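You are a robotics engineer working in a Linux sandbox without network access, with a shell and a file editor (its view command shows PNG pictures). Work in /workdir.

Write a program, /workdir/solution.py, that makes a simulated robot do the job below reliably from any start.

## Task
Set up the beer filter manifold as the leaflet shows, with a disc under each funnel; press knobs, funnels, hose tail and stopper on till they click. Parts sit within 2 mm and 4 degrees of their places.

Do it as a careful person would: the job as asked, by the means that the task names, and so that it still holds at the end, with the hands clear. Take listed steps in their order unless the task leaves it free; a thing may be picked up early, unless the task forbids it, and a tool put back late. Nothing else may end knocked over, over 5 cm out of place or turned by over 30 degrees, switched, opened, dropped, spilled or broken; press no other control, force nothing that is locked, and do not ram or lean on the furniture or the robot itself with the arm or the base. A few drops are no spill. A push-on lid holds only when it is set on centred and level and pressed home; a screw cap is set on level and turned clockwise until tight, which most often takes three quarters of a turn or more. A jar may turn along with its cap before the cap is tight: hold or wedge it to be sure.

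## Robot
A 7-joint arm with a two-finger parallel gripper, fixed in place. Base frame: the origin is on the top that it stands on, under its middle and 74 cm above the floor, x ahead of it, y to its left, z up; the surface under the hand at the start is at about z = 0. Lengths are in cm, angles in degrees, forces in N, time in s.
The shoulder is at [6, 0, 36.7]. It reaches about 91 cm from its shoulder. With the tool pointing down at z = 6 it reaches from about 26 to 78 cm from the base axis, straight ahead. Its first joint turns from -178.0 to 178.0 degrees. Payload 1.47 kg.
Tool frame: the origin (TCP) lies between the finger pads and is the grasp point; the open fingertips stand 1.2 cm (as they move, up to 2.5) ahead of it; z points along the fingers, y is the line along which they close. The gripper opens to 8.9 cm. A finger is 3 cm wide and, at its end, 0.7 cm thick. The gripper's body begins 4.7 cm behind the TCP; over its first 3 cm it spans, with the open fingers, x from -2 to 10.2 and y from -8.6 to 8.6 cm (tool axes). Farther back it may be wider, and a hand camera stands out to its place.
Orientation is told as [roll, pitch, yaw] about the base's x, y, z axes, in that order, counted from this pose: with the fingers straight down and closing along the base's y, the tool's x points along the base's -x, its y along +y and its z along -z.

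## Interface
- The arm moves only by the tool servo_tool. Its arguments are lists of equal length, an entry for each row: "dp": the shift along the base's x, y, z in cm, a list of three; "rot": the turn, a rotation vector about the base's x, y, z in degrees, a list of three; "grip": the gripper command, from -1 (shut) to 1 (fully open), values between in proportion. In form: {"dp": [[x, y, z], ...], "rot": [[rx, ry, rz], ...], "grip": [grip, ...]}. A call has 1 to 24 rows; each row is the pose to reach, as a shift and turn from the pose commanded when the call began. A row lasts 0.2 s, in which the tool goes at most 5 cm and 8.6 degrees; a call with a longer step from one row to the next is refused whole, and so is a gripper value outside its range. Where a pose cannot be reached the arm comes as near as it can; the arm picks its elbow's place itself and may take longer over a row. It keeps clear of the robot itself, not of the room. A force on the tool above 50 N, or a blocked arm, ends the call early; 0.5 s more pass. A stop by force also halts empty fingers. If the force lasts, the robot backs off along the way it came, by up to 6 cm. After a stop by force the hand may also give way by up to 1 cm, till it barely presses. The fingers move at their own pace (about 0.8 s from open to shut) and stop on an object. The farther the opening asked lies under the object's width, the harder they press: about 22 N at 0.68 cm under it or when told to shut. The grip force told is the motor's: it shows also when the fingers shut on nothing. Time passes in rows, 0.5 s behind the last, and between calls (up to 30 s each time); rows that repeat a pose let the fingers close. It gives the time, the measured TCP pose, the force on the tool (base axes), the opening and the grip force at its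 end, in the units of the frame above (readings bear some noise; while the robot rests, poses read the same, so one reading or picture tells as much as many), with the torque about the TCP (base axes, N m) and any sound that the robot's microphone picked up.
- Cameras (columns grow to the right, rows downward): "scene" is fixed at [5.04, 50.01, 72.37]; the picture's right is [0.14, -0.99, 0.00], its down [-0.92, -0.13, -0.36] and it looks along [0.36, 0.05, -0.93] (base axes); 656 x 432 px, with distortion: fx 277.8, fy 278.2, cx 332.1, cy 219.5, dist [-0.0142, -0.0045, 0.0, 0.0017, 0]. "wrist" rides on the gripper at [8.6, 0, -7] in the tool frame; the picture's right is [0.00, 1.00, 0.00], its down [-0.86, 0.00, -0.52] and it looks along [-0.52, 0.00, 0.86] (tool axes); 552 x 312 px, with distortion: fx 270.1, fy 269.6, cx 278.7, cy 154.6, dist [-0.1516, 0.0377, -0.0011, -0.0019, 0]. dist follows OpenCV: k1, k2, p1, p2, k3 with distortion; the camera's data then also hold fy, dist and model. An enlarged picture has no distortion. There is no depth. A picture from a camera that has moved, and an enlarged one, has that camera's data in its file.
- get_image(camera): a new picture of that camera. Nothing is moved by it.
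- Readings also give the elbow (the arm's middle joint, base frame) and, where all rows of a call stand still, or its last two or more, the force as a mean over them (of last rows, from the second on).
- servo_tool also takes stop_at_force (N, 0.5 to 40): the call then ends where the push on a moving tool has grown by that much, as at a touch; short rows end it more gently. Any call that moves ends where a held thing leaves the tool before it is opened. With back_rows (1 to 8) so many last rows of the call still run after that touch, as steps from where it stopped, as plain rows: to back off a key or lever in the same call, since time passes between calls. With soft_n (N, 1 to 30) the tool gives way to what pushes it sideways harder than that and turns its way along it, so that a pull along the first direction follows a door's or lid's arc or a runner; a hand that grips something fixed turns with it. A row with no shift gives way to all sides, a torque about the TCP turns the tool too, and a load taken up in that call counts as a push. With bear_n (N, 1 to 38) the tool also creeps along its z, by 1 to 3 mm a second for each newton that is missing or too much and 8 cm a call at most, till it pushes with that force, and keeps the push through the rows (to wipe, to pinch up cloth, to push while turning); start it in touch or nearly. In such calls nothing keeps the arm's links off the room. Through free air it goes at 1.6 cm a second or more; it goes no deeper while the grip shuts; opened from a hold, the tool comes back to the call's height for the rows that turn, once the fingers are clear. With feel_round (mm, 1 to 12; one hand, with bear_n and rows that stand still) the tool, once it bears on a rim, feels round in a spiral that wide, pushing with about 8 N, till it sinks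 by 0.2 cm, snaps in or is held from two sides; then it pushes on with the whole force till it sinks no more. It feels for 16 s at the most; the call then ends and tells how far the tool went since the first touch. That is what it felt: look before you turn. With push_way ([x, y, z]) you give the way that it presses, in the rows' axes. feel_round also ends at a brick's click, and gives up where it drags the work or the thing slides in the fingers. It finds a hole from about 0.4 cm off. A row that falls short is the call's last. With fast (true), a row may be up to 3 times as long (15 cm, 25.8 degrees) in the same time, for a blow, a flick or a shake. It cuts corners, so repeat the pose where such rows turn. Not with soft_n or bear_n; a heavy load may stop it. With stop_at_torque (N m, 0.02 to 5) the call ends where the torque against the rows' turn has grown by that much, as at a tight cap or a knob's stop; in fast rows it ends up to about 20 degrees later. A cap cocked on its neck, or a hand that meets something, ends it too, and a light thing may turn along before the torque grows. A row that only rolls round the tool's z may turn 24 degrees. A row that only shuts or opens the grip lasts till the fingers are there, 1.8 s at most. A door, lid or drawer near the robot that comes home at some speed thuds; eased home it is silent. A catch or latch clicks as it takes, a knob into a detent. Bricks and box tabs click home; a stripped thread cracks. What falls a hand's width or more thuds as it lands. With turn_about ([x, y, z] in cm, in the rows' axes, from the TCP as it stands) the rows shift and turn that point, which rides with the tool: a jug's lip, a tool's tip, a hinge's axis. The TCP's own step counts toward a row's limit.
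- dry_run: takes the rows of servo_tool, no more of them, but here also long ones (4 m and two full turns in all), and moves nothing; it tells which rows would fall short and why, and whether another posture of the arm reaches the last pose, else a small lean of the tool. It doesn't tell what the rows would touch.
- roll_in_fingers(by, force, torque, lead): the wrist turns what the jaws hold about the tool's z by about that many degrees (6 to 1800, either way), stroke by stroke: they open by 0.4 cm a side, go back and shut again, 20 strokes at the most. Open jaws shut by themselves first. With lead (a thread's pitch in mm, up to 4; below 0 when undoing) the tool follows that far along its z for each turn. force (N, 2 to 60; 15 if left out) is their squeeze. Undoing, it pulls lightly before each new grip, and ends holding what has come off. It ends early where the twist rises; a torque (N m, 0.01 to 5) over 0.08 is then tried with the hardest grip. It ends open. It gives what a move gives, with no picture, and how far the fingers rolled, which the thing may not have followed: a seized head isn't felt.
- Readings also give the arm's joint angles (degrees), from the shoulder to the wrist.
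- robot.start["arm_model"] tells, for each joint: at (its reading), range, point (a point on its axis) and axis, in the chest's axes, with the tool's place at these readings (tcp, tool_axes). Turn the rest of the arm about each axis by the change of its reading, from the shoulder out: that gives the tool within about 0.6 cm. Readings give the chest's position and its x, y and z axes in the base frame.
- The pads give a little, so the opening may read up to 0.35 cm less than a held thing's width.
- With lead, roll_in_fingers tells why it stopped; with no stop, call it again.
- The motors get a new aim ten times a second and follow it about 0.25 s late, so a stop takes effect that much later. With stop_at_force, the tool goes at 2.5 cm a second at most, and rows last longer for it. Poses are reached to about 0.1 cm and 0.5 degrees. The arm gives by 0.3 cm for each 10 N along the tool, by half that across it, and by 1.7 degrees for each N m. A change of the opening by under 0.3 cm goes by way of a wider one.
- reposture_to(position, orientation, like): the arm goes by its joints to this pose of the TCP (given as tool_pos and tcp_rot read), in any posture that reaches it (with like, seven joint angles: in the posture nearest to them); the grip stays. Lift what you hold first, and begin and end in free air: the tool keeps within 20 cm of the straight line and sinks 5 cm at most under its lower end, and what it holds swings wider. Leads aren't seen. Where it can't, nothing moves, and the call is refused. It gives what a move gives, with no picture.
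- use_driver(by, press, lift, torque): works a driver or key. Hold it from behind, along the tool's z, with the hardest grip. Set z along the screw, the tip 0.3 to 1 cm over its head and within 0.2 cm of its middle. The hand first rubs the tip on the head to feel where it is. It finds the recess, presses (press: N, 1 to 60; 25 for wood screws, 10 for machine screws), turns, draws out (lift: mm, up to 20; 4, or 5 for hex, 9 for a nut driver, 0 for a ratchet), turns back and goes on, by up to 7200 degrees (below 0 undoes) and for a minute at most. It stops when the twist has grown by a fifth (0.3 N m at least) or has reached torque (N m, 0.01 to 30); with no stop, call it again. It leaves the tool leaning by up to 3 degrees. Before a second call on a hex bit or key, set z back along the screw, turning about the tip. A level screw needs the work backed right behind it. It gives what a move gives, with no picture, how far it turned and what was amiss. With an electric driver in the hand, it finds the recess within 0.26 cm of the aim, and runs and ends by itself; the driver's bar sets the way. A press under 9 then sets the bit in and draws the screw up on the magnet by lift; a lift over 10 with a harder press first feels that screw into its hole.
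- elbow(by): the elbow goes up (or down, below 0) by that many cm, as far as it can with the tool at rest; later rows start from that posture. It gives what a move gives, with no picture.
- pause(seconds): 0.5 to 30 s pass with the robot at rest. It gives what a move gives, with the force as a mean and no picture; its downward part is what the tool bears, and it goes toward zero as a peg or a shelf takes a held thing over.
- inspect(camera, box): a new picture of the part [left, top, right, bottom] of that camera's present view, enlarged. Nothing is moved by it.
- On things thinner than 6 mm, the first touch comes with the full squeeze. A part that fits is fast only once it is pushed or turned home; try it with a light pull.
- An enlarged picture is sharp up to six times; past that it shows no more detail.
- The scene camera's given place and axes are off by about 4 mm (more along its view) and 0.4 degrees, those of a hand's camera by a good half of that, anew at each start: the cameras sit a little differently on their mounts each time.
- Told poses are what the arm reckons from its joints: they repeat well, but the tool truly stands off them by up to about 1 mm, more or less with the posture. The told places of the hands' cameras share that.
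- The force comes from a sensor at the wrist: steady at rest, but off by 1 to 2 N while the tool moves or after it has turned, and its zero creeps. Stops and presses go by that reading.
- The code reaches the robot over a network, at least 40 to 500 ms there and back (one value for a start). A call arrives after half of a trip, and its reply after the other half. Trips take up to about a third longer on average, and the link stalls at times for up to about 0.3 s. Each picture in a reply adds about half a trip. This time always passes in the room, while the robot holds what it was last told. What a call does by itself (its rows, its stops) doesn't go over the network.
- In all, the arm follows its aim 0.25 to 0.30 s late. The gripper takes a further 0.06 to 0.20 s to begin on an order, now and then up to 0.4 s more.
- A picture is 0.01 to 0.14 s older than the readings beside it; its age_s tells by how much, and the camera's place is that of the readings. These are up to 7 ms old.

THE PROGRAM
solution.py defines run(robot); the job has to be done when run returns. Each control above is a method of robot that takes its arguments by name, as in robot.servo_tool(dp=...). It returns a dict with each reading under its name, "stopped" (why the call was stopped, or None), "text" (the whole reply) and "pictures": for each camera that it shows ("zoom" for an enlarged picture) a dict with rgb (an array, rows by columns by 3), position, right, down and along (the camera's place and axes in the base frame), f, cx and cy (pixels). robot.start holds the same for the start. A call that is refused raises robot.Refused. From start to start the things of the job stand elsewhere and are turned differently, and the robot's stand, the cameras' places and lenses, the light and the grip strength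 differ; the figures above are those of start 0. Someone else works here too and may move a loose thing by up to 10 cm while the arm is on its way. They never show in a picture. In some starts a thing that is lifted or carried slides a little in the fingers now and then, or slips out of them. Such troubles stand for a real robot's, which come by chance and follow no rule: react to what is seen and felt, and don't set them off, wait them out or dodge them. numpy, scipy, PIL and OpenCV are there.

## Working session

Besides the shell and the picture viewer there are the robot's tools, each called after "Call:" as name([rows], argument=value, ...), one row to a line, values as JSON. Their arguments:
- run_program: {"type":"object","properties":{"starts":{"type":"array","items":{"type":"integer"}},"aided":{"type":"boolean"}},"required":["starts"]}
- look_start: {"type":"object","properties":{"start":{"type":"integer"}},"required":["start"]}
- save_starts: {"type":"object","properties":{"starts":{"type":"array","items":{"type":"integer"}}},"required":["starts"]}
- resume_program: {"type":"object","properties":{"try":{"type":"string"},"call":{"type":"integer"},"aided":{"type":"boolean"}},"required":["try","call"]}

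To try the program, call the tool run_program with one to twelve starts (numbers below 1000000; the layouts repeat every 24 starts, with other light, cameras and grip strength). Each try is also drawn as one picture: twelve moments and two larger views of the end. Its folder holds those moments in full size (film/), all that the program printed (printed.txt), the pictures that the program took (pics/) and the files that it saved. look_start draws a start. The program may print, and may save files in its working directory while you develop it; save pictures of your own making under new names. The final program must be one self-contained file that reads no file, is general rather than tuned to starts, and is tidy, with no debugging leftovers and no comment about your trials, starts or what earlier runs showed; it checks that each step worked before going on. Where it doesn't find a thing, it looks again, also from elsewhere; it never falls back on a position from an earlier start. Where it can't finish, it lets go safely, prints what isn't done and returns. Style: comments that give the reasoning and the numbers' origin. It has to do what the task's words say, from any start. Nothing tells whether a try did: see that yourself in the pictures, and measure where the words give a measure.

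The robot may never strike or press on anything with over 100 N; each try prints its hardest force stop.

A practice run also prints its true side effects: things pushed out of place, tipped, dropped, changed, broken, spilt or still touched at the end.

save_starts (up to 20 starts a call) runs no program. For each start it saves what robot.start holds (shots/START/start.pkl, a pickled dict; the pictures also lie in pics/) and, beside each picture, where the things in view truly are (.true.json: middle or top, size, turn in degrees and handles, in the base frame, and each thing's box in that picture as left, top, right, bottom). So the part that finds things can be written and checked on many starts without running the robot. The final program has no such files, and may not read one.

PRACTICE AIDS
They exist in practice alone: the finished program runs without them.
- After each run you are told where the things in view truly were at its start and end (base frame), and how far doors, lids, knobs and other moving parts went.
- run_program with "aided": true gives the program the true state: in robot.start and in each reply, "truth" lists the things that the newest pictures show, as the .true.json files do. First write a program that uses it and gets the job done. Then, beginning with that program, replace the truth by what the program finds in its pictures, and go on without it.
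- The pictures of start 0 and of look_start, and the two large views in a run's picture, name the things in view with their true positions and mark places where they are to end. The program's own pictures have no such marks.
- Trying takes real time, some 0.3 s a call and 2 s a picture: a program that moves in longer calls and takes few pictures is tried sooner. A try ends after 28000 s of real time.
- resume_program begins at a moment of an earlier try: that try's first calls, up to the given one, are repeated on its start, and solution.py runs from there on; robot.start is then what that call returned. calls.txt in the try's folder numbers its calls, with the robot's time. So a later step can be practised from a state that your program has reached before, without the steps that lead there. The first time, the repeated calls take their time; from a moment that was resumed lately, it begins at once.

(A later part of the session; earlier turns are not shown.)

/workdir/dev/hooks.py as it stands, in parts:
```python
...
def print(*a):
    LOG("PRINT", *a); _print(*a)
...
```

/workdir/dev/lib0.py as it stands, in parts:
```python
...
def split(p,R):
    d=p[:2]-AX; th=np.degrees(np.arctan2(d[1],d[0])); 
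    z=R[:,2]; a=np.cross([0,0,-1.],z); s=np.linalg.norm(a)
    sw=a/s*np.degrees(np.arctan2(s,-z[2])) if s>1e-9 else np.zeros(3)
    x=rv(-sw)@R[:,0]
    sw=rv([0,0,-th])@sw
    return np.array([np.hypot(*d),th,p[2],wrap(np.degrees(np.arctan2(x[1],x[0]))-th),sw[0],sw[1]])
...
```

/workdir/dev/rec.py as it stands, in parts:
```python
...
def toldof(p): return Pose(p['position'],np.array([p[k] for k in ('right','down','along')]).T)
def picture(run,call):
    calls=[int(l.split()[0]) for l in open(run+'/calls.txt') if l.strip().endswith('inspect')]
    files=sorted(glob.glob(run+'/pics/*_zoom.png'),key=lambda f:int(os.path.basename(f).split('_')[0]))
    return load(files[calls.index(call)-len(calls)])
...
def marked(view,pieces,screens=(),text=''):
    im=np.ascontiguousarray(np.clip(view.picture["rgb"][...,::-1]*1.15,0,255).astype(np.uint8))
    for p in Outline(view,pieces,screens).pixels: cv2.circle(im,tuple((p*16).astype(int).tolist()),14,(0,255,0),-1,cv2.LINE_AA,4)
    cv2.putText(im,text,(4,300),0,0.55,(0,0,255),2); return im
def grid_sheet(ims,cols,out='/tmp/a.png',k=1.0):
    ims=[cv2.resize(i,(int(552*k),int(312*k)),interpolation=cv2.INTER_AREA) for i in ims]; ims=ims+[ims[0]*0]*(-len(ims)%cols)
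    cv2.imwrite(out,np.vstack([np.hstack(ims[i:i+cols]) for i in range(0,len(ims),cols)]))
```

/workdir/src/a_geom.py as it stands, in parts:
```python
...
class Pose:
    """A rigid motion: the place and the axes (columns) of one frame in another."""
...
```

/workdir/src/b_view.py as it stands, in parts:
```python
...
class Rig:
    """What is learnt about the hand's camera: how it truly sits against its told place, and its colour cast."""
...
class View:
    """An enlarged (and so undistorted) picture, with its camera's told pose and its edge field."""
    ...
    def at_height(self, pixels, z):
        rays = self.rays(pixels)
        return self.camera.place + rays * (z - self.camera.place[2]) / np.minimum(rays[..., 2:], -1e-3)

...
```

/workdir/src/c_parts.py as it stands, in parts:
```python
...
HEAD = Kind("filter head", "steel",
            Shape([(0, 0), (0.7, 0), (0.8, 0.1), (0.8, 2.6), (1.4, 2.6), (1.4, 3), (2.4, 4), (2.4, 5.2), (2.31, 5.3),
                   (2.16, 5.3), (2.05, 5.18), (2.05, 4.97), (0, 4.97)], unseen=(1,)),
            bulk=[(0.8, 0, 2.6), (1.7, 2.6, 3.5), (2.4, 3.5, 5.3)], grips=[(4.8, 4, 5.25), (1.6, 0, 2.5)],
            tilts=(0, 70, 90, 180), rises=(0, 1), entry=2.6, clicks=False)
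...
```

Call:
run_program(starts=[102,103,104,105,106,107])

```text
start 102: the program ran to its end; ended at 1342 s after 785 calls; force stops 1, the hardest at 50 N; side effects: none; picture: runs/055_start102/film.png
truly, at the start (base frame, cm): filter manifold middle [27.8, 7.2, 4.1], turned -87.0 degrees; filter head middle [26.0, -44.8, 2.7], turned -9.0 degrees; sintered disc middle [28.7, -18.0, 2.1], turned -90.0 degrees; funnel lid middle [40.9, 17.5, 1.4], turned 123.0 degrees; filter head middle [7.2, -28.0, 2.7], turned -114.0 degrees; sintered disc middle [28.7, -26.0, 2.1], turned -90.0 degrees; funnel lid middle [56.7, 47.3, 1.4], turned 142.0 degrees; filter head middle [50.2, -31.7, 2.7], turned -90.0 degrees; sintered disc middle [28.7, -34.0, 2.1], turned -90.0 degrees; funnel lid middle [19.6, 45.3, 1.4], turned -120.0 degrees; filter funnel middle [26.0, 33.3, 3.4], turned 0.0 degrees; valve knob middle [14.8, 26.5, 1.0], turned -36.0 degrees; filter funnel middle [5.3, 36.8, 3.4], turned -21.0 degrees; valve knob middle [45.4, 45.5, 1.0], turned -15.0 degrees; filter funnel middle [22.5, 56.8, 3.4], turned 65.0 degrees; valve knob middle [44.6, 37.4, 1.0], turned -152.0 degrees
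truly, at the end (base frame, cm): filter manifold middle [27.2, 7.0, 4.1], turned -85.0 degrees; funnel lid middle [26.5, 16.4, 17.6], turned 88.0 degrees; funnel lid middle [28.2, -2.5, 17.6], turned 60.0 degrees; funnel lid middle [27.3, 7.0, 17.6], turned 179.0 degrees; filter funnel middle [26.5, 16.4, 13.5], turned 34.0 degrees; valve knob middle [21.4, 16.0, 5.8], turned 36.0 degrees; filter funnel middle [27.3, 6.9, 13.5], turned -100.0 degrees; valve knob middle [23.0, -2.9, 5.8], turned -43.0 degrees; filter funnel middle [28.2, -2.5, 13.5], turned -19.0 degrees; valve knob middle [22.2, 6.5, 5.8], turned 121.0 degrees; hose tail middle [28.7, -8.5, 7.5], turned -39.0 degrees; manifold leaflet middle [56.4, 6.6, 13.3], turned -90.0 degrees; fitting holder middle [39.4, -23.2, 1.3], turned -84.0 degrees; disc rest middle [28.7, -26.0, 0.9], turned -90.0 degrees; filter head holder middle [18.0, -26.0, 1.8], turned -90.0 degrees
Looking again, as the valve knob is not home.

start 103: the program ran to its end; ended at 1377 s after 790 calls; force stops 0; side effects: none; picture: runs/055_start103/film.png
truly, at the start (base frame, cm): filter manifold middle [24.9, 18.6, 4.1], turned -96.0 degrees; filter head middle [30.9, -39.8, 2.7], turned -124.0 degrees; sintered disc middle [31.0, -9.1, 2.1], turned -86.0 degrees; funnel lid middle [37.7, 50.1, 1.4], turned -162.0 degrees; filter head middle [44.6, -30.0, 2.7], turned 31.0 degrees; sintered disc middle [31.5, -17.0, 2.1], turned -86.0 degrees; funnel lid middle [45.3, 11.5, 1.4], turned -126.0 degrees; filter head middle [13.7, -31.6, 2.7], turned 93.0 degrees; sintered disc middle [32.1, -25.0, 2.1], turned -86.0 degrees; funnel lid middle [35.7, 67.2, 1.4], turned 85.0 degrees; filter funnel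 middle [27.7, 46.5, 3.4], turned -58.0 degrees; valve knob middle [44.6, 20.9, 1.0], turned 1.0 degrees; filter funnel middle [55.2, 42.7, 3.4], turned 136.0 degrees; valve knob middle [13.4, 53.3, 1.0], turned 153.0 degrees; filter funnel middle [55.7, 55.4, 3.4], turned 58.0 degrees; valve knob middle [37.6, 15.2, 1.0], turned 173.0 degrees
truly, at the end (base frame, cm): filter manifold middle [24.9, 18.5, 4.1], turned -96.0 degrees; funnel lid middle [25.2, 18.5, 17.6], turned -175.0 degrees; funnel lid middle [26.1, 28.0, 17.6], turned -94.0 degrees; funnel lid middle [24.2, 9.0, 17.6], turned -91.0 degrees; filter funnel middle [26.1, 28.0, 13.5], turned -65.0 degrees; valve knob middle [19.9, 19.1, 5.8], turned 63.0 degrees; filter funnel middle [25.1, 18.6, 13.5], turned 118.0 degrees; valve knob middle [19.0, 9.6, 5.8], turned -169.0 degrees; filter funnel middle [24.1, 9.0, 13.5], turned -99.0 degrees; valve knob middle [20.9, 28.5, 5.8], turned -159.0 degrees; hose tail middle [23.5, 3.1, 7.5], turned 169.0 degrees; end stopper middle [26.7, 33.9, 6.6], turned 111.0 degrees
Looking again, as the valve knob is not where it was.

start 104: the program ran to its end; ended at 1490 s after 970 calls; force stops 0; side effects: none; picture: runs/055_start104/film.png
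truly, at the start (base frame, cm): filter manifold middle [43.7, 1.5, 4.1], turned 90.0 degrees; filter head middle [15.2, -30.8, 2.7], turned -97.0 degrees; sintered disc middle [34.7, -25.5, 2.1], turned -90.0 degrees; funnel lid middle [19.3, 20.8, 1.4], turned -100.0 degrees; filter head middle [28.3, -5.7, 2.7], turned -26.0 degrees; sintered disc middle [34.7, -33.5, 2.1], turned -90.0 degrees; funnel lid middle [44.6, 36.4, 1.4], turned 168.0 degrees; filter head middle [46.9, -39.2, 2.7], turned -47.0 degrees; sintered disc middle [34.7, -41.5, 2.1], turned -90.0 degrees; funnel lid middle [-1.4, 31.5, 1.4], turned -13.0 degrees; filter funnel middle [31.6, 56.4, 3.4], turned 137.0 degrees; valve knob middle [44.4, 28.6, 1.0], turned 129.0 degrees; filter funnel middle [29.0, 45.3, 3.4], turned 9.0 degrees; valve knob middle [44.1, 51.4, 1.0], turned -65.0 degrees; filter funnel middle [13.3, 51.0, 3.4], turned 11.0 degrees; valve knob middle [30.4, 23.3, 1.0], turned -30.0 degrees
truly, at the end (base frame, cm): filter manifold middle [43.7, 1.5, 4.1], turned 90.0 degrees; funnel lid middle [43.4, -8.0, 17.6], turned 164.0 degrees; funnel lid middle [43.5, 1.4, 17.6], turned 128.0 degrees; funnel lid middle [43.6, 11.0, 17.6], turned -148.0 degrees; filter funnel middle [43.5, 1.5, 13.5], turned 108.0 degrees; valve knob middle [48.7, 1.5, 5.8], turned -111.0 degrees; filter funnel middle [43.5, -8.0, 13.5], turned -30.0 degrees; valve knob middle [48.7, 11.0, 5.8], turned -128.0 degrees; filter funnel middle [43.5, 11.0, 13.5], turned -60.0 degrees; valve knob middle [48.7, -8.0, 5.8], turned -167.0 degrees; hose tail middle [43.5, 17.0, 7.5], turned 148.0 degrees; end stopper middle [43.5, -14.0, 6.6], turned 71.0 degrees; manifold leaflet middle [61.9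, 3.0, 13.3], turned -90.0 degrees
Looking again, as the valve knob is not where it was.
Looking again, as the stopper is not home.
Looking again, as the disc did not go into its seat.
Looking again, as it slipped out of the fingers.
Looking again, as the lid is not where it was.

start 105: the program ran to its end; ended at 1092 s after 718 calls; force stops 0; side effects: none; picture: runs/055_start105/film.png
truly, at the start (base frame, cm): filter manifold middle [28.7, 16.9, 4.1], turned -87.0 degrees; filter head middle [36.4, -37.0, 2.7], turned 126.0 degrees; sintered disc middle [31.2, -11.6, 2.1], turned -92.0 degrees; funnel lid middle [50.9, 46.0, 1.4], turned 167.0 degrees; filter head middle [8.1, -28.2, 2.7], turned 95.0 degrees; sintered disc middle [30.9, -19.6, 2.1], turned -92.0 degrees; funnel lid middle [44.1, 20.8, 1.4], turned 112.0 degrees; filter head middle [55.8, -18.1, 2.7], turned -82.0 degrees; sintered disc middle [30.6, -27.5, 2.1], turned -92.0 degrees; funnel lid middle [36.9, 62.6, 1.4], turned 131.0 degrees; filter funnel middle [35.1, 44.9, 3.4], turned 139.0 degrees; valve knob middle [48.9, 36.8, 1.0], turned 172.0 degrees; filter funnel middle [9.2, 39.3, 3.4], turned -39.0 degrees; valve knob middle [34.9, 54.1, 1.0], turned 157.0 degrees; filter funnel middle [14.9, 60.0, 3.4], turned 19.0 degrees; valve knob middle [39.5, 30.6, 1.0], turned -112.0 degrees
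truly, at the end (base frame, cm): filter manifold middle [28.6, 16.9, 4.1], turned -87.0 degrees; funnel lid middle [28.8, 16.9, 17.6], turned 173.0 degrees; funnel lid middle [28.3, 26.5, 17.6], turned 139.0 degrees; funnel lid middle [29.3, 7.5, 17.6], turned 87.0 degrees; filter funnel middle [28.3, 26.4, 13.5], turned 136.0 degrees; valve knob middle [23.6, 16.6, 5.8], turned 38.0 degrees; filter funnel middle [28.8, 16.9, 13.5], turned -88.0 degrees; valve knob middle [24.1, 7.1, 5.8], turned 83.0 degrees; filter funnel middle [29.3, 7.5, 13.5], turned -49.0 degrees; valve knob middle [23.1, 26.1, 5.8], turned -69.0 degrees; hose tail middle [29.6, 1.4, 7.5], turned -123.0 degrees; end stopper middle [27.9, 32.4, 6.6], turned 8.0 degrees; manifold leaflet middle [61.9, 13.0, 13.3], turned -90.0 degrees
Looking again, as the valve knob is not home.

start 106: the program ran to its end; ended at 1354 s after 744 calls; force stops 0; side effects: none; picture: runs/055_start106/film.png
truly, at the start (base frame, cm): filter manifold middle [31.7, 2.4, 4.1], turned -91.0 degrees; filter head middle [44.9, -41.7, 2.7], turned -111.0 degrees; sintered disc middle [26.6, -24.7, 2.1], turned -74.0 degrees; funnel lid middle [24.8, 32.5, 1.4], turned -100.0 degrees; filter head middle [12.6, -26.1, 3.7], turned -64.0 degrees; sintered disc middle [28.9, -32.3, 2.1], turned -74.0 degrees; funnel lid middle [45.4, 18.7, 1.4], turned -127.0 degrees; filter head middle [11.9, -43.5, 2.7], turned -136.0 degrees; sintered disc middle [31.1, -40.0, 2.1], turned -74.0 degrees; funnel lid middle [35.4, 37.7, 1.4], turned -86.0 degrees; filter funnel middle [45.3, 6.5, 3.4], turned 21.0 degrees; valve knob middle [17.8, 30.6, 1.0], turned -109.0 degrees; filter funnel middle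 [18.9, 23.5, 3.4], turned -48.0 degrees; valve knob middle [23.9, 41.3, 1.0], turned -117.0 degrees; filter funnel middle [11.8, 47.7, 3.4], turned -142.0 degrees; valve knob middle [42.3, 44.5, 1.0], turned 175.0 degrees
truly, at the end (base frame, cm): filter manifold middle [31.6, 2.5, 4.1], turned -91.0 degrees; funnel lid middle [31.8, 2.4, 17.6], turned -151.0 degrees; funnel lid middle [31.9, 12.0, 17.6], turned -142.0 degrees; funnel lid middle [31.7, -7.1, 17.6], turned -157.0 degrees; filter funnel middle [31.9, 12.0, 13.5], turned 19.0 degrees; valve knob middle [26.7, 12.0, 5.8], turned -33.0 degrees; filter funnel middle [31.8, 2.4, 13.5], turned -120.0 degrees; valve knob middle [26.6, 2.5, 5.8], turned 138.0 degrees; filter funnel middle [31.7, -7.1, 13.5], turned 127.0 degrees; valve knob middle [26.5, -7.0, 5.8], turned -85.0 degrees; hose tail middle [31.6, -13.1, 7.5], turned 124.0 degrees; end stopper middle [32.0, 17.9, 6.6], turned -123.0 degrees; manifold leaflet middle [61.9, 3.0, 13.3], turned -90.0 degrees; fitting holder middle [44.0, -27.0, 1.3], turned -90.0 degrees
Looking again, as the valve knob is not home.
Looking again, as the valve knob is not home.
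Looking again, as the hose tail lies otherwise than it seemed.

start 107: the program ran to its end; ended at 2043 s after 797 calls; force stops 1, the hardest at 50 N; side effects: none; picture: runs/055_start107/film.png
truly, at the start (base frame, cm): filter manifold middle [28.1, 16.4, 4.1], turned -95.0 degrees; filter head middle [43.4, -36.5, 2.7], turned -1.0 degrees; sintered disc middle [30.8, -13.4, 2.1], turned -84.0 degrees; funnel lid middle [23.5, 50.2, 1.4], turned 5.0 degrees; filter head middle [27.7, -41.6, 2.7], turned -141.0 degrees; sintered disc middle [31.6, -21.4, 2.1], turned -84.0 degrees; funnel lid middle [2.0, 24.4, 1.4], turned 130.0 degrees; filter head middle [14.3, -33.9, 2.7], turned 14.0 degrees; sintered disc middle [32.4, -29.3, 2.1], turned -84.0 degrees; funnel lid middle [14.7, 43.2, 1.4], turned 129.0 degrees; filter funnel middle [33.2, 48.7, 3.4], turned -33.0 degrees; valve knob middle [45.8, 53.6, 1.0], turned -128.0 degrees; filter funnel middle [4.3, 55.7, 3.4], turned -110.0 degrees; valve knob middle [44.7, 34.9, 1.0], turned 156.0 degrees; filter funnel middle [23.9, 60.4, 3.4], turned 66.0 degrees; valve knob middle [0.3, 43.5, 1.0], turned -107.0 degrees
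truly, at the end (base frame, cm): filter manifold middle [28.1, 16.3, 4.1], turned -95.0 degrees; sintered disc middle [30.8, -13.4, 2.1], turned -84.0 degrees; funnel lid middle [23.5, 50.2, 1.4], turned 5.0 degrees; filter head middle [28.3, 16.4, 8.3], turned -34.0 degrees; sintered disc middle [31.6, -21.4, 2.1], turned -84.0 degrees; funnel lid middle [2.0, 24.4, 1.4], turned 130.0 degrees; filter head middle [29.1, 25.8, 8.3], turned 93.0 degrees; sintered disc middle [32.4, -29.3, 2.1], turned -84.0 degrees; funnel lid middle [14.7, 43.2, 1.4], turned 129.0 degrees; filter funnel middle [33.2, 48.7, 3.4], turned -33.0 degrees; valve knob middle [22.2, 7.3, 5.8], turned -83.0 degrees; filter funnel middle [4.3, 55.7, 3.4], turned -110.0 degrees; valve knob middle [23.9, 26.2, 5.8], turned -108.0 degrees; filter funnel middle [23.9, 60.4, 3.4], turned 66.0 degrees; valve knob middle [23.1, 16.8, 5.8], turned -147.0 degrees; hose tail middle [26.9, 0.9, 7.5], turned 173.0 degrees
Looking again, as the valve knob is not where it was.
Looking again, as it slipped out of the fingers.
Looking again, as it slipped out of the fingers.
Looking again, as it slipped out of the fingers.
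Looking again, as it slipped out of the fingers.
Looking again, as the filter head is not where it was.
Looking again, as no filter head showed.
Looking again, as the manifold had to be drawn away from the filter head.
Looking again, as the manifold had to be drawn away from the filter head.
Looking again, as the manifold had to be drawn away from the filter head.
Looking again, as the manifold had to be drawn away from the filter head.
Looking again, as the manifold had to be drawn away from the filter head.
Looking again, as the manifold had to be drawn away from the filter head.
Looking again, as the manifold had to be drawn away from the filter head.
Looking again, as the manifold had to be drawn away from the filter head.
Looking again, as the manifold had to be drawn away from the filter head.
Looking again, as the manifold had to be drawn away from the filter head.
Looking again, as the manifold had to be drawn away from the filter head.
Looking again, as the manifold had to be drawn away from the filter head.
Looking again, as the manifold had to be drawn away from the filter head.
Looking again, as the manifold had to be drawn away from the filter head.
Looking again, as the manifold had to be drawn away from the filter head.
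Looking again, as the manifold had to be drawn away from the filter head.
Looking again, as the manifold had to be drawn away from the filter head.
Looking again, as the manifold had to be drawn away from the filter head.
Looking again, as the manifold had to be drawn away from the filter head.
Looking again, as the manifold had to be drawn away from the filter head.
Looking again, as the manifold had to be drawn away from the filter head.
Stopped, as a filter head could not be put on.
Not done: the disc on the left socket.
Not done: the funnel on the left socket.
Not done: the lid on the left socket.
Not done: the disc on the middle socket.
Not done: the funnel on the middle socket.
Not done: the lid on the middle socket.
Not done: the filter head on the right socket.
Not done: the disc on the right socket.
Not done: the funnel on the right socket.
Not done: the lid on the right socket.
```

```bash
cd /workdir && awk 'NR>50' runs/055_start107/log.txt | grep -vE "^\S+ +\S+ +\S+ +(look 0|seat True|unmoved True|below|free)" | cut -c1-230 | sed -n 1,75p
```

```text
[ 340  383s #248] look_round [49.3, -24.38, 12.0] gone [] new [('hose tail', [53.2, -22.3, 1.0], 90, np.float64(0.71))]
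[ 344  383s #248] PLAN hose tail [51.06, -23.49, 1.04] t89 -> red port a90 w2.1 tip [0.75, 3.2] gaps 4.01 0.1
[ 351  396s #253]   seat True 0.98 d [-0.03, -0.04]
[ 354  402s #257]   look 0.88 d [-0.01, -0.0, 0.0] tilt 89.76 low 0.0 along% -0.45
[ 357  406s #260]   look 0.86 d [-0.01, 0.03, 0.0] tilt 89.59 low 0.0 along% -0.28
[ 363  417s #267]   took err [-0.04, -0.03, 0.03] gap 2.09 F [0.2, 0.3, -0.4]
[ 371  429s #270]   carry True len 41.51 of 33.49 s 12.2 calls 3 dj 18.74
[ 372  429s #271]   unmoved True 0.74 if moved [0.35, -0.1, 0.32]
[ 372  429s #272]   load 0.83 d [0.11, 0.01, -0.07] turn [-0.0, 0.48, -0.15]
[ 378  437s #277]   insert True [0.05, -0.01, 0.01] F [0.5, 0.06, 0.35] ['snap']
[ 380  441s #280]   check hose tail True 0.8 dz 0.1 off 0.03 tilt 0.46 views 1
[ 381  441s #280] PLAN stopper [42.17, 6.02, 0.0] t0 -> black port a0 w2.1 tip [0.0, 1.55] gaps 4.81 0.38
[ 386  450s #288]   seat True 0.88 d [-0.05, 0.04]
[ 389  456s #292]   look 0.63 d [-0.0, 0.07, 0.0] tilt 0.0 low 0.0 along% -1.17
[ 391  460s #295]   look 0.73 d [0.05, -0.03, 0.0] tilt 0.0 low 0.0 along% -0.96
[ 396  468s #299]   took err [-0.03, -0.01, -0.02] gap 2.09 F [-0.2, -0.2, -0.1]
[ 400  474s #301]   carry True len 31.45 of 28.6 s 6.5 calls 2 dj 2.77
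[ 401  474s #302]   unmoved True 0.81 if moved [0.41, 0.03, 0.15]
[ 401  474s #303]   load 0.76 d [0.03, 0.01, -0.07] turn [0.11, -0.36, 0.0]
[ 406  481s #306]   insert True [0.05, 0.02, -0.06] F [1.41, 0.63, 2.71] ['snap']
[ 408  484s #309]   check stopper True 0.64 dz 0.2 off 0.04 tilt 0.42 views 1
[ 408  484s #309] PLAN filter head [14.24, -33.9, 0.0] t0 -> left socket a0 w4.8 tip [0.0, 3.48] gaps 4.36 2.49
[ 411  487s #313]   seat True 0.91 d [0.02, 0.0]
[ 412  487s #313]   free filter head False 0.2 dz -0.13 off 1.2 tilt 2.83 views 1
[ 416  496s #319]   look 0.9 d [0.07, -0.04, 0.0] tilt 0.0 low 0.0 along% 0.01
[ 419  501s #322]   look 0.87 d [-0.02, 0.02, 0.0] tilt 0.0 low 0.0 along% 0.13
[ 425  512s #329]   took err [0.03, -0.02, -0.0] gap 4.73 F [0.3, -0.1, -1.5]
[ 438  526s #333]   carry True len 83.57 of 61.49 s 14.2 calls 4 dj 57.7
[ 439  526s #334]   unmoved True 0.79 if moved [0.38, 0.01, 0.11]
[ 439  526s #335]   load 0.84 d [-0.21, 0.01, 0.3] turn [-0.06, -0.21, 0.0]
[ 446  534s #338]   insert True [-0.03, 0.02, -0.01] F [0.33, -0.46, 0.3] []
[ 449  538s #341]   check filter head True 0.82 dz 0.02 off 0.03 tilt 0.09 views 1
[ 449  538s #341] PLAN filter head [43.43, -36.75, 0.0] t0 -> middle socket a0 w4.8 tip [0.0, 3.48] gaps 8.07 2.49
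[ 453  543s #346]   seat True 0.91 d [0.01, 0.0]
[ 454  543s #346]   free filter head False 0.17 dz 0.67 off 1.42 tilt 6.55 views 1
[ 458  551s #351]   look 0.81 d [0.0, 0.14, 0.0] tilt 0.0 low 0.0 along% -0.0
[ 460  556s #354]   look 0.8 d [-0.04, -0.01, 0.0] tilt 0.0 low 0.0 along% 0.07
[ 465  565s #358]   took err [0.01, 0.0, 0.01] gap 4.75 F [0.0, -0.1, -1.8]
[ 468  568s #359]     STOPPED stopped in row 9: the held thing left the tool; the commanded pose is now the measured one [48.28, -29.43, 14.06] [1.4, 1.3, -0.4] 0.0
[ 468  568s #359] PRINT Looking again, as it slipped out of the fingers.
[ 476  579s #368]   check filter head False 0.08 dz 1.39 off 1.58 tilt 8.22 views 2
[ 508  593s #377] look_round [28.3, 16.33, 5.6] gone [] new []
[ 533  632s #388] look_round [48.28, -29.43, 14.06] gone [] new [('filter head', [52.7, -27.8, 2.7], 179, np.float64(0.92))]
[ 565  632s #388] PLAN filter head [52.66, -27.77, 5.33] t179 -> [43.83, -39.79, 0.89] a135 w1.6 tip [-0.32, 1.78] gaps 5.21 4.92
[ 577  668s #392]   look 0.83 d [-0.0, 0.01, -0.02] tilt 179.79 low 0.0 along% 0.02
[ 580  672s #395]   look 0.81 d [0.06, 0.05, -0.0] tilt 179.8 low 0.0 along% -0.38
[ 584  681s #400]   took err [-0.02, -0.01, -0.0] gap 1.61 F [0.0, 0.2, -1.6]
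[ 585  681s #401]   load 0.81 d [0.02, -0.0, 0.02] turn [-0.17, 0.32, 0.17]
[ 588  685s #402]     STOPPED stopped in row 15: the held thing left the tool; the commanded pose is now the measured one [48.39, -32.61, 13.0] [0.2, -1.1, 0.1] 0.0
[ 588  685s #402] PRINT Looking again, as it slipped out of the fingers.
[ 601  699s #412] look_round [48.39, -32.61, 13.0] gone [] new [('filter head', [59.0, -33.6, 2.7], 179, np.float64(0.89))]
[ 629  699s #412] PLAN filter head [58.92, -33.63, 5.34] t178 -> [43.83, -39.79, 0.89] a135 w1.6 tip [-0.32, 1.78] gaps 10.04 4.92
[ 642  734s #416]   look 0.81 d [-0.1, 0.04, -0.03] tilt 179.77 low 0.0 along% -0.08
[ 645  739s #419]   look 0.72 d [0.06, -0.0, -0.0] tilt 179.79 low 0.0 along% 0.08
[ 651  749s #426]   took err [0.01, 0.05, -0.02] gap 1.56 F [-0.1, -0.1, -1.8]
[ 652  749s #427]   load 0.84 d [-0.0, 0.0, 0.01] turn [0.08, 0.46, -0.08]
[ 662  759s #429]   carry True len 16.31 of 14.76 s 10.0 calls 2 dj 18.9
[ 684  769s #433] PLAN filter head [43.85, -39.81, 0.84] t69 -> middle socket a-25 w4.8 tip [-0.46, 3.63] gaps 4.51 2.89
[ 698  793s #442]   seat True 0.9 d [0.0, -0.01]
[ 699  793s #442]   free filter head False 0.25 dz 1.97 off 1.81 tilt 1.31 views 1
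[ 704  802s #447]   look 0.63 d [-0.06, -0.15, -0.07] tilt 67.69 low 0.0 along% 0.26
[ 707  807s #450]   look 0.61 d [0.01, -0.0, 0.01] tilt 67.92 low 0.0 along% 0.25
[ 712  815s #454]   took err [-0.02, -0.02, -0.0] gap 4.68 F [-0.3, 0.3, -1.4]
[ 717  820s #455]     STOPPED stopped in row 16: the held thing left the tool; the commanded pose is now the measured one [51.08, -17.83, 12.87] [0.9, 0.9, 0.1] 0.0
[ 717  820s #455] PRINT Looking again, as it slipped out of the fingers.
[ 726  830s #464]   check filter head False 0.1 dz 2.73 off 1.36 tilt 1.4 views 2
[ 762  846s #473] look_round [28.3, 16.32, 5.6] gone [] new []
[ 792  885s #483] look_round [51.08, -17.83, 12.87] gone [] new [('filter head', [33.5, -14.1, 3.6], 0, np.float64(0.43))]
[ 792  885s #483] PLAN filter head [27.69, -41.71, 0.0] t0 -> middle socket a0 w4.8 tip [0.0, 3.48] gaps 5.55 2.66
[ 800  900s #488]   seat True 0.93 d [-0.02, 0.03]
[ 801  900s #488]   free filter head False 0.21 dz 3.06 off 1.39 tilt 7.72 views 1
[ 806  910s #494]   look 0.79 d [0.04, 0.08, 0.0] tilt 0.0 low 0.0 along% 0.03
[ 809  915s #497]   look 0.74 d [0.02, -0.0, 0.0] tilt 0.0 low 0.0 along% 0.08
[ 816  926s #504]   took err [0.05, 0.04, -0.02] gap 4.73 F [-0.1, -0.1, -1.9]
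[ 826  940s #508]   carry True len 80.57 of 57.96 s 13.8 calls 4 dj 38.7
```

```bash
cd /workdir && grep -n -B6 -A6 "STOPPED" runs/055_start102/log.txt | cut -c1-300 | head -60
```

```text
9-[ 136  154s #97]   carry True len 13.11 of 12.54 s 6.2 calls 2 dj 18.4
10-[ 137  154s #98]   unmoved False 0.25 if moved [0.42, 0.0, 0.03]
11-[ 141  157s #99]   carry True len 0.5 of 0.5 s 3.4 calls 1 dj 14.9
12-[ 143  157s #101]   seat True 0.58 d [0.08, -0.06]
13-[ 149  163s #103]   carry True len 0.58 of 0.58 s 5.7 calls 2 dj 18.4
14-[ 149  163s #104]   load 0.84 d [-0.12, -0.14, 0.17] turn [-0.47, 0.45, 0.0]
15:[ 172  182s #109]     STOPPED stopped in row 3: the force on the tool passed its limit at 50 N (the readings are from after the stop); the commanded pose is now the measured one [21.96, 16.11, 5.27] [0.0, -0.2, -9.8] 2.28
16-[ 172  182s #109]   FEEL [-0.47, -0.17, 3.49]
17-[ 173  183s #110]   insert True [-0.5, -0.14, 2.47] F [-2.41, 1.94, -1.72] ['snap']
18-[ 176  186s #113]   check valve knob False 0.86 dz -0.07 off 0.92 tilt 0.91 views 1
19-[ 176  186s #113] PRINT Looking again, as the valve knob is not home.
20-[ 182  194s #120]   realigned 0.52 d [-1.04, -0.29] 2.24
21-[ 182  194s #120]   check valve knob True 0.74 dz 0.04 off 0.05 tilt 0.8 views 2
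--
24-[ 201  213s #129]   look 0.81 d [0.17, 0.02, 0.0] tilt 0.0 low 0.0 along% 0.46
25-[ 203  218s #132]   look 0.76 d [-0.06, 0.06, 0.0] tilt 0.0 low 0.0 along% 0.93
26-[ 208  229s #139]   took err [-0.01, -0.05, -0.02] gap 2.36 F [0.0, 0.2, 0.3]
27-[ 216  240s #142]   carry True len 49.87 of 38.38 s 11.0 calls 3 dj 13.15
28-[ 217  240s #143]   unmoved True 0.3 if moved [0.31, 0.03, 0.04]
29-[ 218  240s #144]   load 0.81 d [-0.09, -0.14, 0.05] turn [-0.55, -0.84, 0.13]
30:[ 228  252s #151]     STOPPED stopped in row 3: it sank and bears again, or is held from two sides; the commanded pose is now the measured one [22.75, 6.56, 7.79] [0.2, 0.2, 1.2] 2.4
31-[ 228  252s #151]   FEEL [0.5, -0.2, 1.02]
32-[ 229  254s #152]   insert True [0.18, -0.3, -0.01] F [-0.06, 0.11, -1.12] ['snap']
33-[ 232  257s #155]   check valve knob True 0.86 dz 0.03 off 0.15 tilt 0.72 views 1
34-[ 238  257s #155] PLAN valve knob [45.18, 45.39, 0.0] t0 -> right valve a-13 w2.4 tip [-0.09, 0.56] gaps 4.03 0.79
35-[ 243  267s #159]   seat True 0.69 d [-0.1, 0.04]
36-[ 248  278s #167]   look 0.84 d [0.16, 0.05, 0.0] tilt 0.0 low 0.0 along% 0.54
--
40-[ 267  309s #181]   unmoved False 0.17 if moved [0.47, 0.07, 0.02]
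41-[ 269  312s #182]   carry True len 2.6 of 2.6 s 3.3 calls 1 dj 20.0
42-[ 271  312s #184]   realigned 0.68 d [0.11, -0.1] -0.11
43-[ 271  312s #184]   seat True 0.66 d [-0.03, -0.0]
44-[ 274  317s #186]   carry True len 2.52 of 2.52 s 4.9 calls 2 dj 24.15
45-[ 275  317s #187]   load 0.74 d [-0.06, -0.14, 0.11] turn [-0.27, -0.69, 0.06]
46:[ 284  329s #194]     STOPPED stopped in row 3: it sank and bears again, or is held from two sides; the commanded pose is now the measured one [23.53, -3.0, 7.79] [1.2, 0.1, -0.5] 2.4
47-[ 284  329s #194]   FEEL [0.24, -0.21, 1.0]
48-[ 286  331s #195]   insert True [0.11, -0.32, 0.07] F [0.9, -0.19, -0.09] ['snap']
49-[ 288  335s #198]   check valve knob True 0.83 dz 0.02 off 0.18 tilt 0.82 views 1
50-[ 315  335s #198] PLAN hose tail [34.24, -28.08, 0.99] t88 -> [-1.72, -43.77, 1.04] a-90 w2.1 tip [-0.5, 1.0] gaps 0.32 10.37
51-[ 326  366s #203]   look 0.82 d [0.01, 0.09, 0.02] tilt 86.96 low 0.0 along% -0.21
52-[ 328  371s #206]   look 0.86 d [0.08, 0.08, 0.0] tilt 86.76 low 0.0 along% 0.27
--
70-[ 407  488s #280]   look 0.73 d [-0.07, 0.14, 0.0] tilt 0.0 low -0.0 along% -0.14
71-[ 409  493s #283]   look 0.75 d [0.01, 0.09, 0.0] tilt 0.0 low -0.0 along% -0.08
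72-[ 414  502s #288]   took err [-0.02, -0.03, 0.0] gap 2.04 F [0.1, 0.0, -0.3]
73-[ 418  509s #290]   carry True len 31.46 of 29.93 s 6.5 calls 2 dj 17.1
74-[ 419  509s #291]   unmoved True 0.58 if moved [0.49, 0.15, 0.12]
75-[ 420  509s #292]   load 0.81 d [-0.03, -0.13, 0.08] turn [-1.25, -0.9, -0.0]
76:[ 427  519s #297]     STOPPED stopped in row 3: it sank and bears again, or is held from two sides; the commanded pose is now the measured one [25.98, 22.46, 9.08] [-0.2, 0.3, 0.7] 2.04
77-[ 427  519s #297]   FEEL [-0.02, -0.07, 1.14]
78-[ 428  521s #298]   insert True [0.11, -0.07, 0.05] F [0.37, 0.42, 0.2] ['snap']
79-[ 431  524s #301]   check stopper True 0.52 dz 0.07 off 0.09 tilt 0.3 views 1
80-[ 431  524s #301] PLAN filter head [7.2, -28.04, 0.0] t0 -> left socket a0 w4.8 tip [0.0, 3.48] gaps 5.3 2.49
81-[ 434  528s #305]   seat True 0.86 d [-0.02, -0.05]
82-[ 435  528s #305]   free filter head False 0.19 dz 0.48 off 1.35 tilt 4.52 views 1
83-[ 439  538s #311]   look 0.89 d [0.01, 0.14, 0.0] tilt 0.0 low 0.0 along% 0.46
84-[ 441  543s #314]   look 0.9 d [0.12, 0.01, 0.0] tilt 0.0 low 0.0 along% 0.81
85-[ 447  554s #320]   took err [-0.01, -0.03, -0.0] gap 4.76 F [-0.2, -0.1, -1.4]
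86-[ 460  571s #324]   carry True len 100.65 of 48.19 s 17.1 calls 4 dj 44.9
87-[ 461  571s #325]   unmoved True 0.48 if moved [0.46, 0.09, 0.03]
```

```bash
cd /workdir && awk 'NR>50' runs/055_start107/log.txt | grep -vE "^\S+ +\S+ +\S+ +(look 0|seat True|unmoved True|below|free)" | cut -c1-230 | sed -n 76,125p; sed -n 1,16p runs/055_start102/log.txt | cut -c1-200
```

```text
[ 827  940s #509]   unmoved True 0.76 if moved [0.27, 0.05, 0.05]
[ 828  940s #510]   load 0.89 d [-0.01, 0.01, -0.08] turn [-0.02, -0.36, -0.0]
[ 834  948s #513]   insert True [-0.02, -0.08, 0.01] F [-0.14, 0.28, -0.7] []
[ 837  951s #516]   check filter head True 0.84 dz 0.04 off 0.07 tilt 0.16 views 1
[ 838  951s #516] PLAN filter head [33.5, -14.14, 1.0] t0 -> right socket a0 w4.8 tip [0.0, 3.48] gaps 1.76 2.42
[ 841  955s #520]   seat True 0.9 d [0.01, 0.01]
[ 841  955s #520]   free filter head False 0.27 dz 1.15 off 1.11 tilt 5.95 views 1
[ 844  961s #525]   look none
[ 844  961s #525] PRINT Looking again, as the filter head is not where it was.
[ 873  975s #535] look_round [33.5, -14.14, 3.65] gone [] new []
[ 873  975s #535] PRINT Looking again, as no filter head showed.
[ 873  975s #535] survey
[1021 1041s #583]   manifold [28.3, 16.34, -0.0] -95.03 rig [0.24, -0.1, 0.44] [-0.03, 0.04, -0.14] racks 7
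[1021 1041s #583]   found nnel[33.2, 48.7, 0.0]:0.93 nnel[4.3, 55.8, 0.0]:0.93 nnel[23.9, 60.5, 0.0]:0.92 lid[23.5, 50.2, 0.0]:0.96 lid[14.7, 43.3, 0.0]:0.96 lid[2.0, 24.5, 0.0]:0.92 disc[32.4, -29.4, 1.8]:1.00 disc[31.6, -21.5, 1
[1092 1091s #595] SHOVE True [11.95, -1.05, -0.0] moved [0.0, 0.0, 0.0] 0.0
[1092 1091s #595] PRINT Looking again, as the manifold had to be drawn away from the filter head.
[1154 1138s #605] SHOVE True [11.95, -1.05, -0.0] moved [0.0, 0.0, 0.0] 0.0
[1154 1138s #605] PRINT Looking again, as the manifold had to be drawn away from the filter head.
[1216 1184s #615] SHOVE True [11.95, -1.05, -0.0] moved [0.0, 0.0, 0.0] 0.0
[1216 1184s #615] PRINT Looking again, as the manifold had to be drawn away from the filter head.
[1280 1232s #625] SHOVE True [11.95, -1.05, -0.0] moved [0.0, 0.0, 0.0] 0.0
[1280 1232s #625] PRINT Looking again, as the manifold had to be drawn away from the filter head.
[1345 1279s #635] SHOVE True [11.95, -1.05, -0.0] moved [0.0, 0.0, 0.0] 0.0
[1345 1279s #635] PRINT Looking again, as the manifold had to be drawn away from the filter head.
[1409 1327s #645] SHOVE True [11.95, -1.05, -0.0] moved [0.0, 0.0, 0.0] 0.0
[1409 1327s #645] PRINT Looking again, as the manifold had to be drawn away from the filter head.
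[1480 1373s #655] SHOVE True [11.95, -1.05, -0.0] moved [0.0, 0.0, 0.0] 0.0
[1480 1373s #655] PRINT Looking again, as the manifold had to be drawn away from the filter head.
[1545 1421s #665] SHOVE True [11.95, -1.05, -0.0] moved [0.0, 0.0, 0.0] 0.0
[1545 1421s #665] PRINT Looking again, as the manifold had to be drawn away from the filter head.
[1621 1468s #675] SHOVE True [11.95, -1.05, -0.0] moved [0.0, 0.0, 0.0] 0.0
[1621 1468s #675] PRINT Looking again, as the manifold had to be drawn away from the filter head.
[1694 1516s #685] SHOVE True [11.95, -1.05, -0.0] moved [0.0, 0.0, 0.0] 0.0
[1694 1516s #685] PRINT Looking again, as the manifold had to be drawn away from the filter head.
[1765 1563s #695] SHOVE True [11.95, -1.05, -0.0] moved [0.0, 0.0, 0.0] 0.0
[1765 1563s #695] PRINT Looking again, as the manifold had to be drawn away from the filter head.
[1837 1611s #705] SHOVE True [11.95, -1.05, -0.0] moved [0.0, 0.0, 0.0] 0.0
[1837 1611s #705] PRINT Looking again, as the manifold had to be drawn away from the filter head.
[1903 1658s #715] SHOVE True [11.95, -1.05, -0.0] moved [0.0, 0.0, 0.0] 0.0
[1903 1658s #715] PRINT Looking again, as the manifold had to be drawn away from the filter head.
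[1960 1697s #718]     STOPPED stopped in row 24: the force on the tool passed its limit at 50 N (the readings are from after the stop); the commanded pose is now the measured one [28.73, 21.08, 6.27] [0.2, 0.1, -0.2] 4.25
[1966 1705s #725] SHOVE True [11.95, -1.05, -0.0] moved [0.0, 0.0, 0.0] 0.0
[1966 1705s #725] PRINT Looking again, as the manifold had to be drawn away from the filter head.
[2029 1752s #735] SHOVE True [11.95, -1.05, -0.0] moved [0.0, 0.0, 0.0] 0.0
[2029 1752s #735] PRINT Looking again, as the manifold had to be drawn away from the filter head.
[2085 1800s #745] SHOVE True [11.95, -1.05, -0.0] moved [0.0, 0.0, 0.0] 0.0
[2085 1800s #745] PRINT Looking again, as the manifold had to be drawn away from the filter head.
[2148 1847s #755] SHOVE True [11.95, -1.05, -0.0] moved [0.0, 0.0, 0.0] 0.0
[2148 1847s #755] PRINT Looking again, as the manifold had to be drawn away from the filter head.
[2214 1895s #765] SHOVE True [11.95, -1.05, -0.0] moved [0.0, 0.0, 0.0] 0.0
[   1    2s #1] survey
[ 106  116s #75]   manifold [27.9, 7.04, -0.0] -86.99 rig [-0.41, -0.15, -0.25] [-0.25, 0.49, 0.21] racks 7
[ 106  116s #75]   found nnel[22.5, 56.7, 0.0]:0.90 nnel[5.3, 36.7, 0.0]:0.85 nnel[26.0, 33.2, 0.0]:0.78 lid[19.5, 45.2, 0.0]:0.94 lid[56.5, 47.3, 0.0]:0.93 lid[40.8, 17.4, 0.0]:0.93 disc[28.7, -33.9,
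[ 106  116s #75] PLAN valve knob [14.78, 26.44, 0.0] t0 -> left valve a0 w2.4 tip [0.0, 0.25] gaps 0.99 0.82
[ 111  122s #79]   seat True 0.57 d [0.05, -0.07]
[ 117  132s #85]   look 0.86 d [0.08, -0.15, 0.0] tilt 0.0 low 0.0 along% 0.5
[ 120  136s #88]   look 0.76 d [0.02, 0.03, 0.0] tilt 0.0 low 0.0 along% 0.76
[ 128  148s #95]   took err [0.05, -0.0, -0.06] gap 2.31 F [0.2, 0.1, 0.2]
[ 136  154s #97]   carry True len 13.11 of 12.54 s 6.2 calls 2 dj 18.4
[ 137  154s #98]   unmoved False 0.25 if moved [0.42, 0.0, 0.03]
[ 141  157s #99]   carry True len 0.5 of 0.5 s 3.4 calls 1 dj 14.9
[ 143  157s #101]   seat True 0.58 d [0.08, -0.06]
[ 149  163s #103]   carry True len 0.58 of 0.58 s 5.7 calls 2 dj 18.4
[ 149  163s #104]   load 0.84 d [-0.12, -0.14, 0.17] turn [-0.47, 0.45, 0.0]
[ 172  182s #109]     STOPPED stopped in row 3: the force on the tool passed its limit at 50 N (the readings are from after the stop); the commanded pose is now the measured one [21.96, 16.11, 5.27] [
[ 172  182s #109]   FEEL [-0.47, -0.17, 3.49]
```

View /workdir/runs/055_start107/film.png

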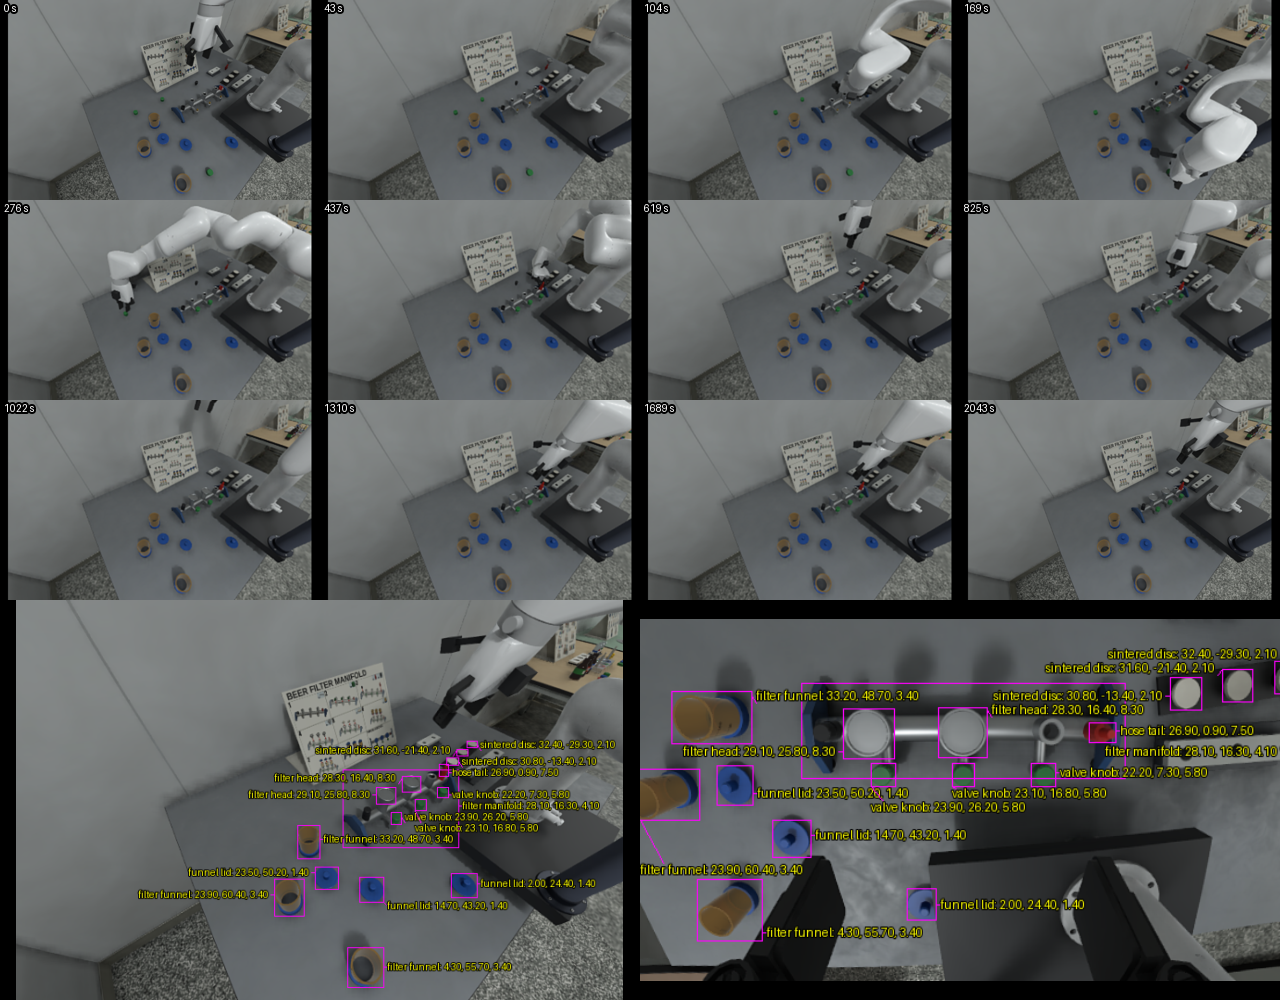

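```bash
cd /workdir && grep "#583\]   found" runs/055_start107/log.txt | cut -c200-700; cat > /tmp/v.py <<'EOF'
exec(open('/workdir/dev/rec.py').read())
run='runs/055_start107'
calls=[int(l.split()[0]) for l in open(run+'/calls.txt') if l.strip().endswith('inspect')]
ims=[]
for c in [c for c in calls if 473<c<=483]+[c for c in calls if 535<c<=583]:
    p=picture(run,c); v=View(p,toldof(p),Rig()); m=v.at_height(v.centre*0+np.array([276,156]),0)
    if c<=483 or m[1]<12:
        ims.append(marked(v,[(HEAD.shape,Pose((0,0,500)))],text='%d %s'%(c,m.round(0)[:2])))
print(len(ims)); grid_sheet(ims[:15],3,k=0.9)
EOF
python /tmp/v.py
```

```text
, 1.8]:1.00 disc[31.6, -21.5, 1.8]:0.99 disc[30.9, -13.5, 1.8]:0.98 head[25.3, 5.1, 5.3]:0.44t179
13
```

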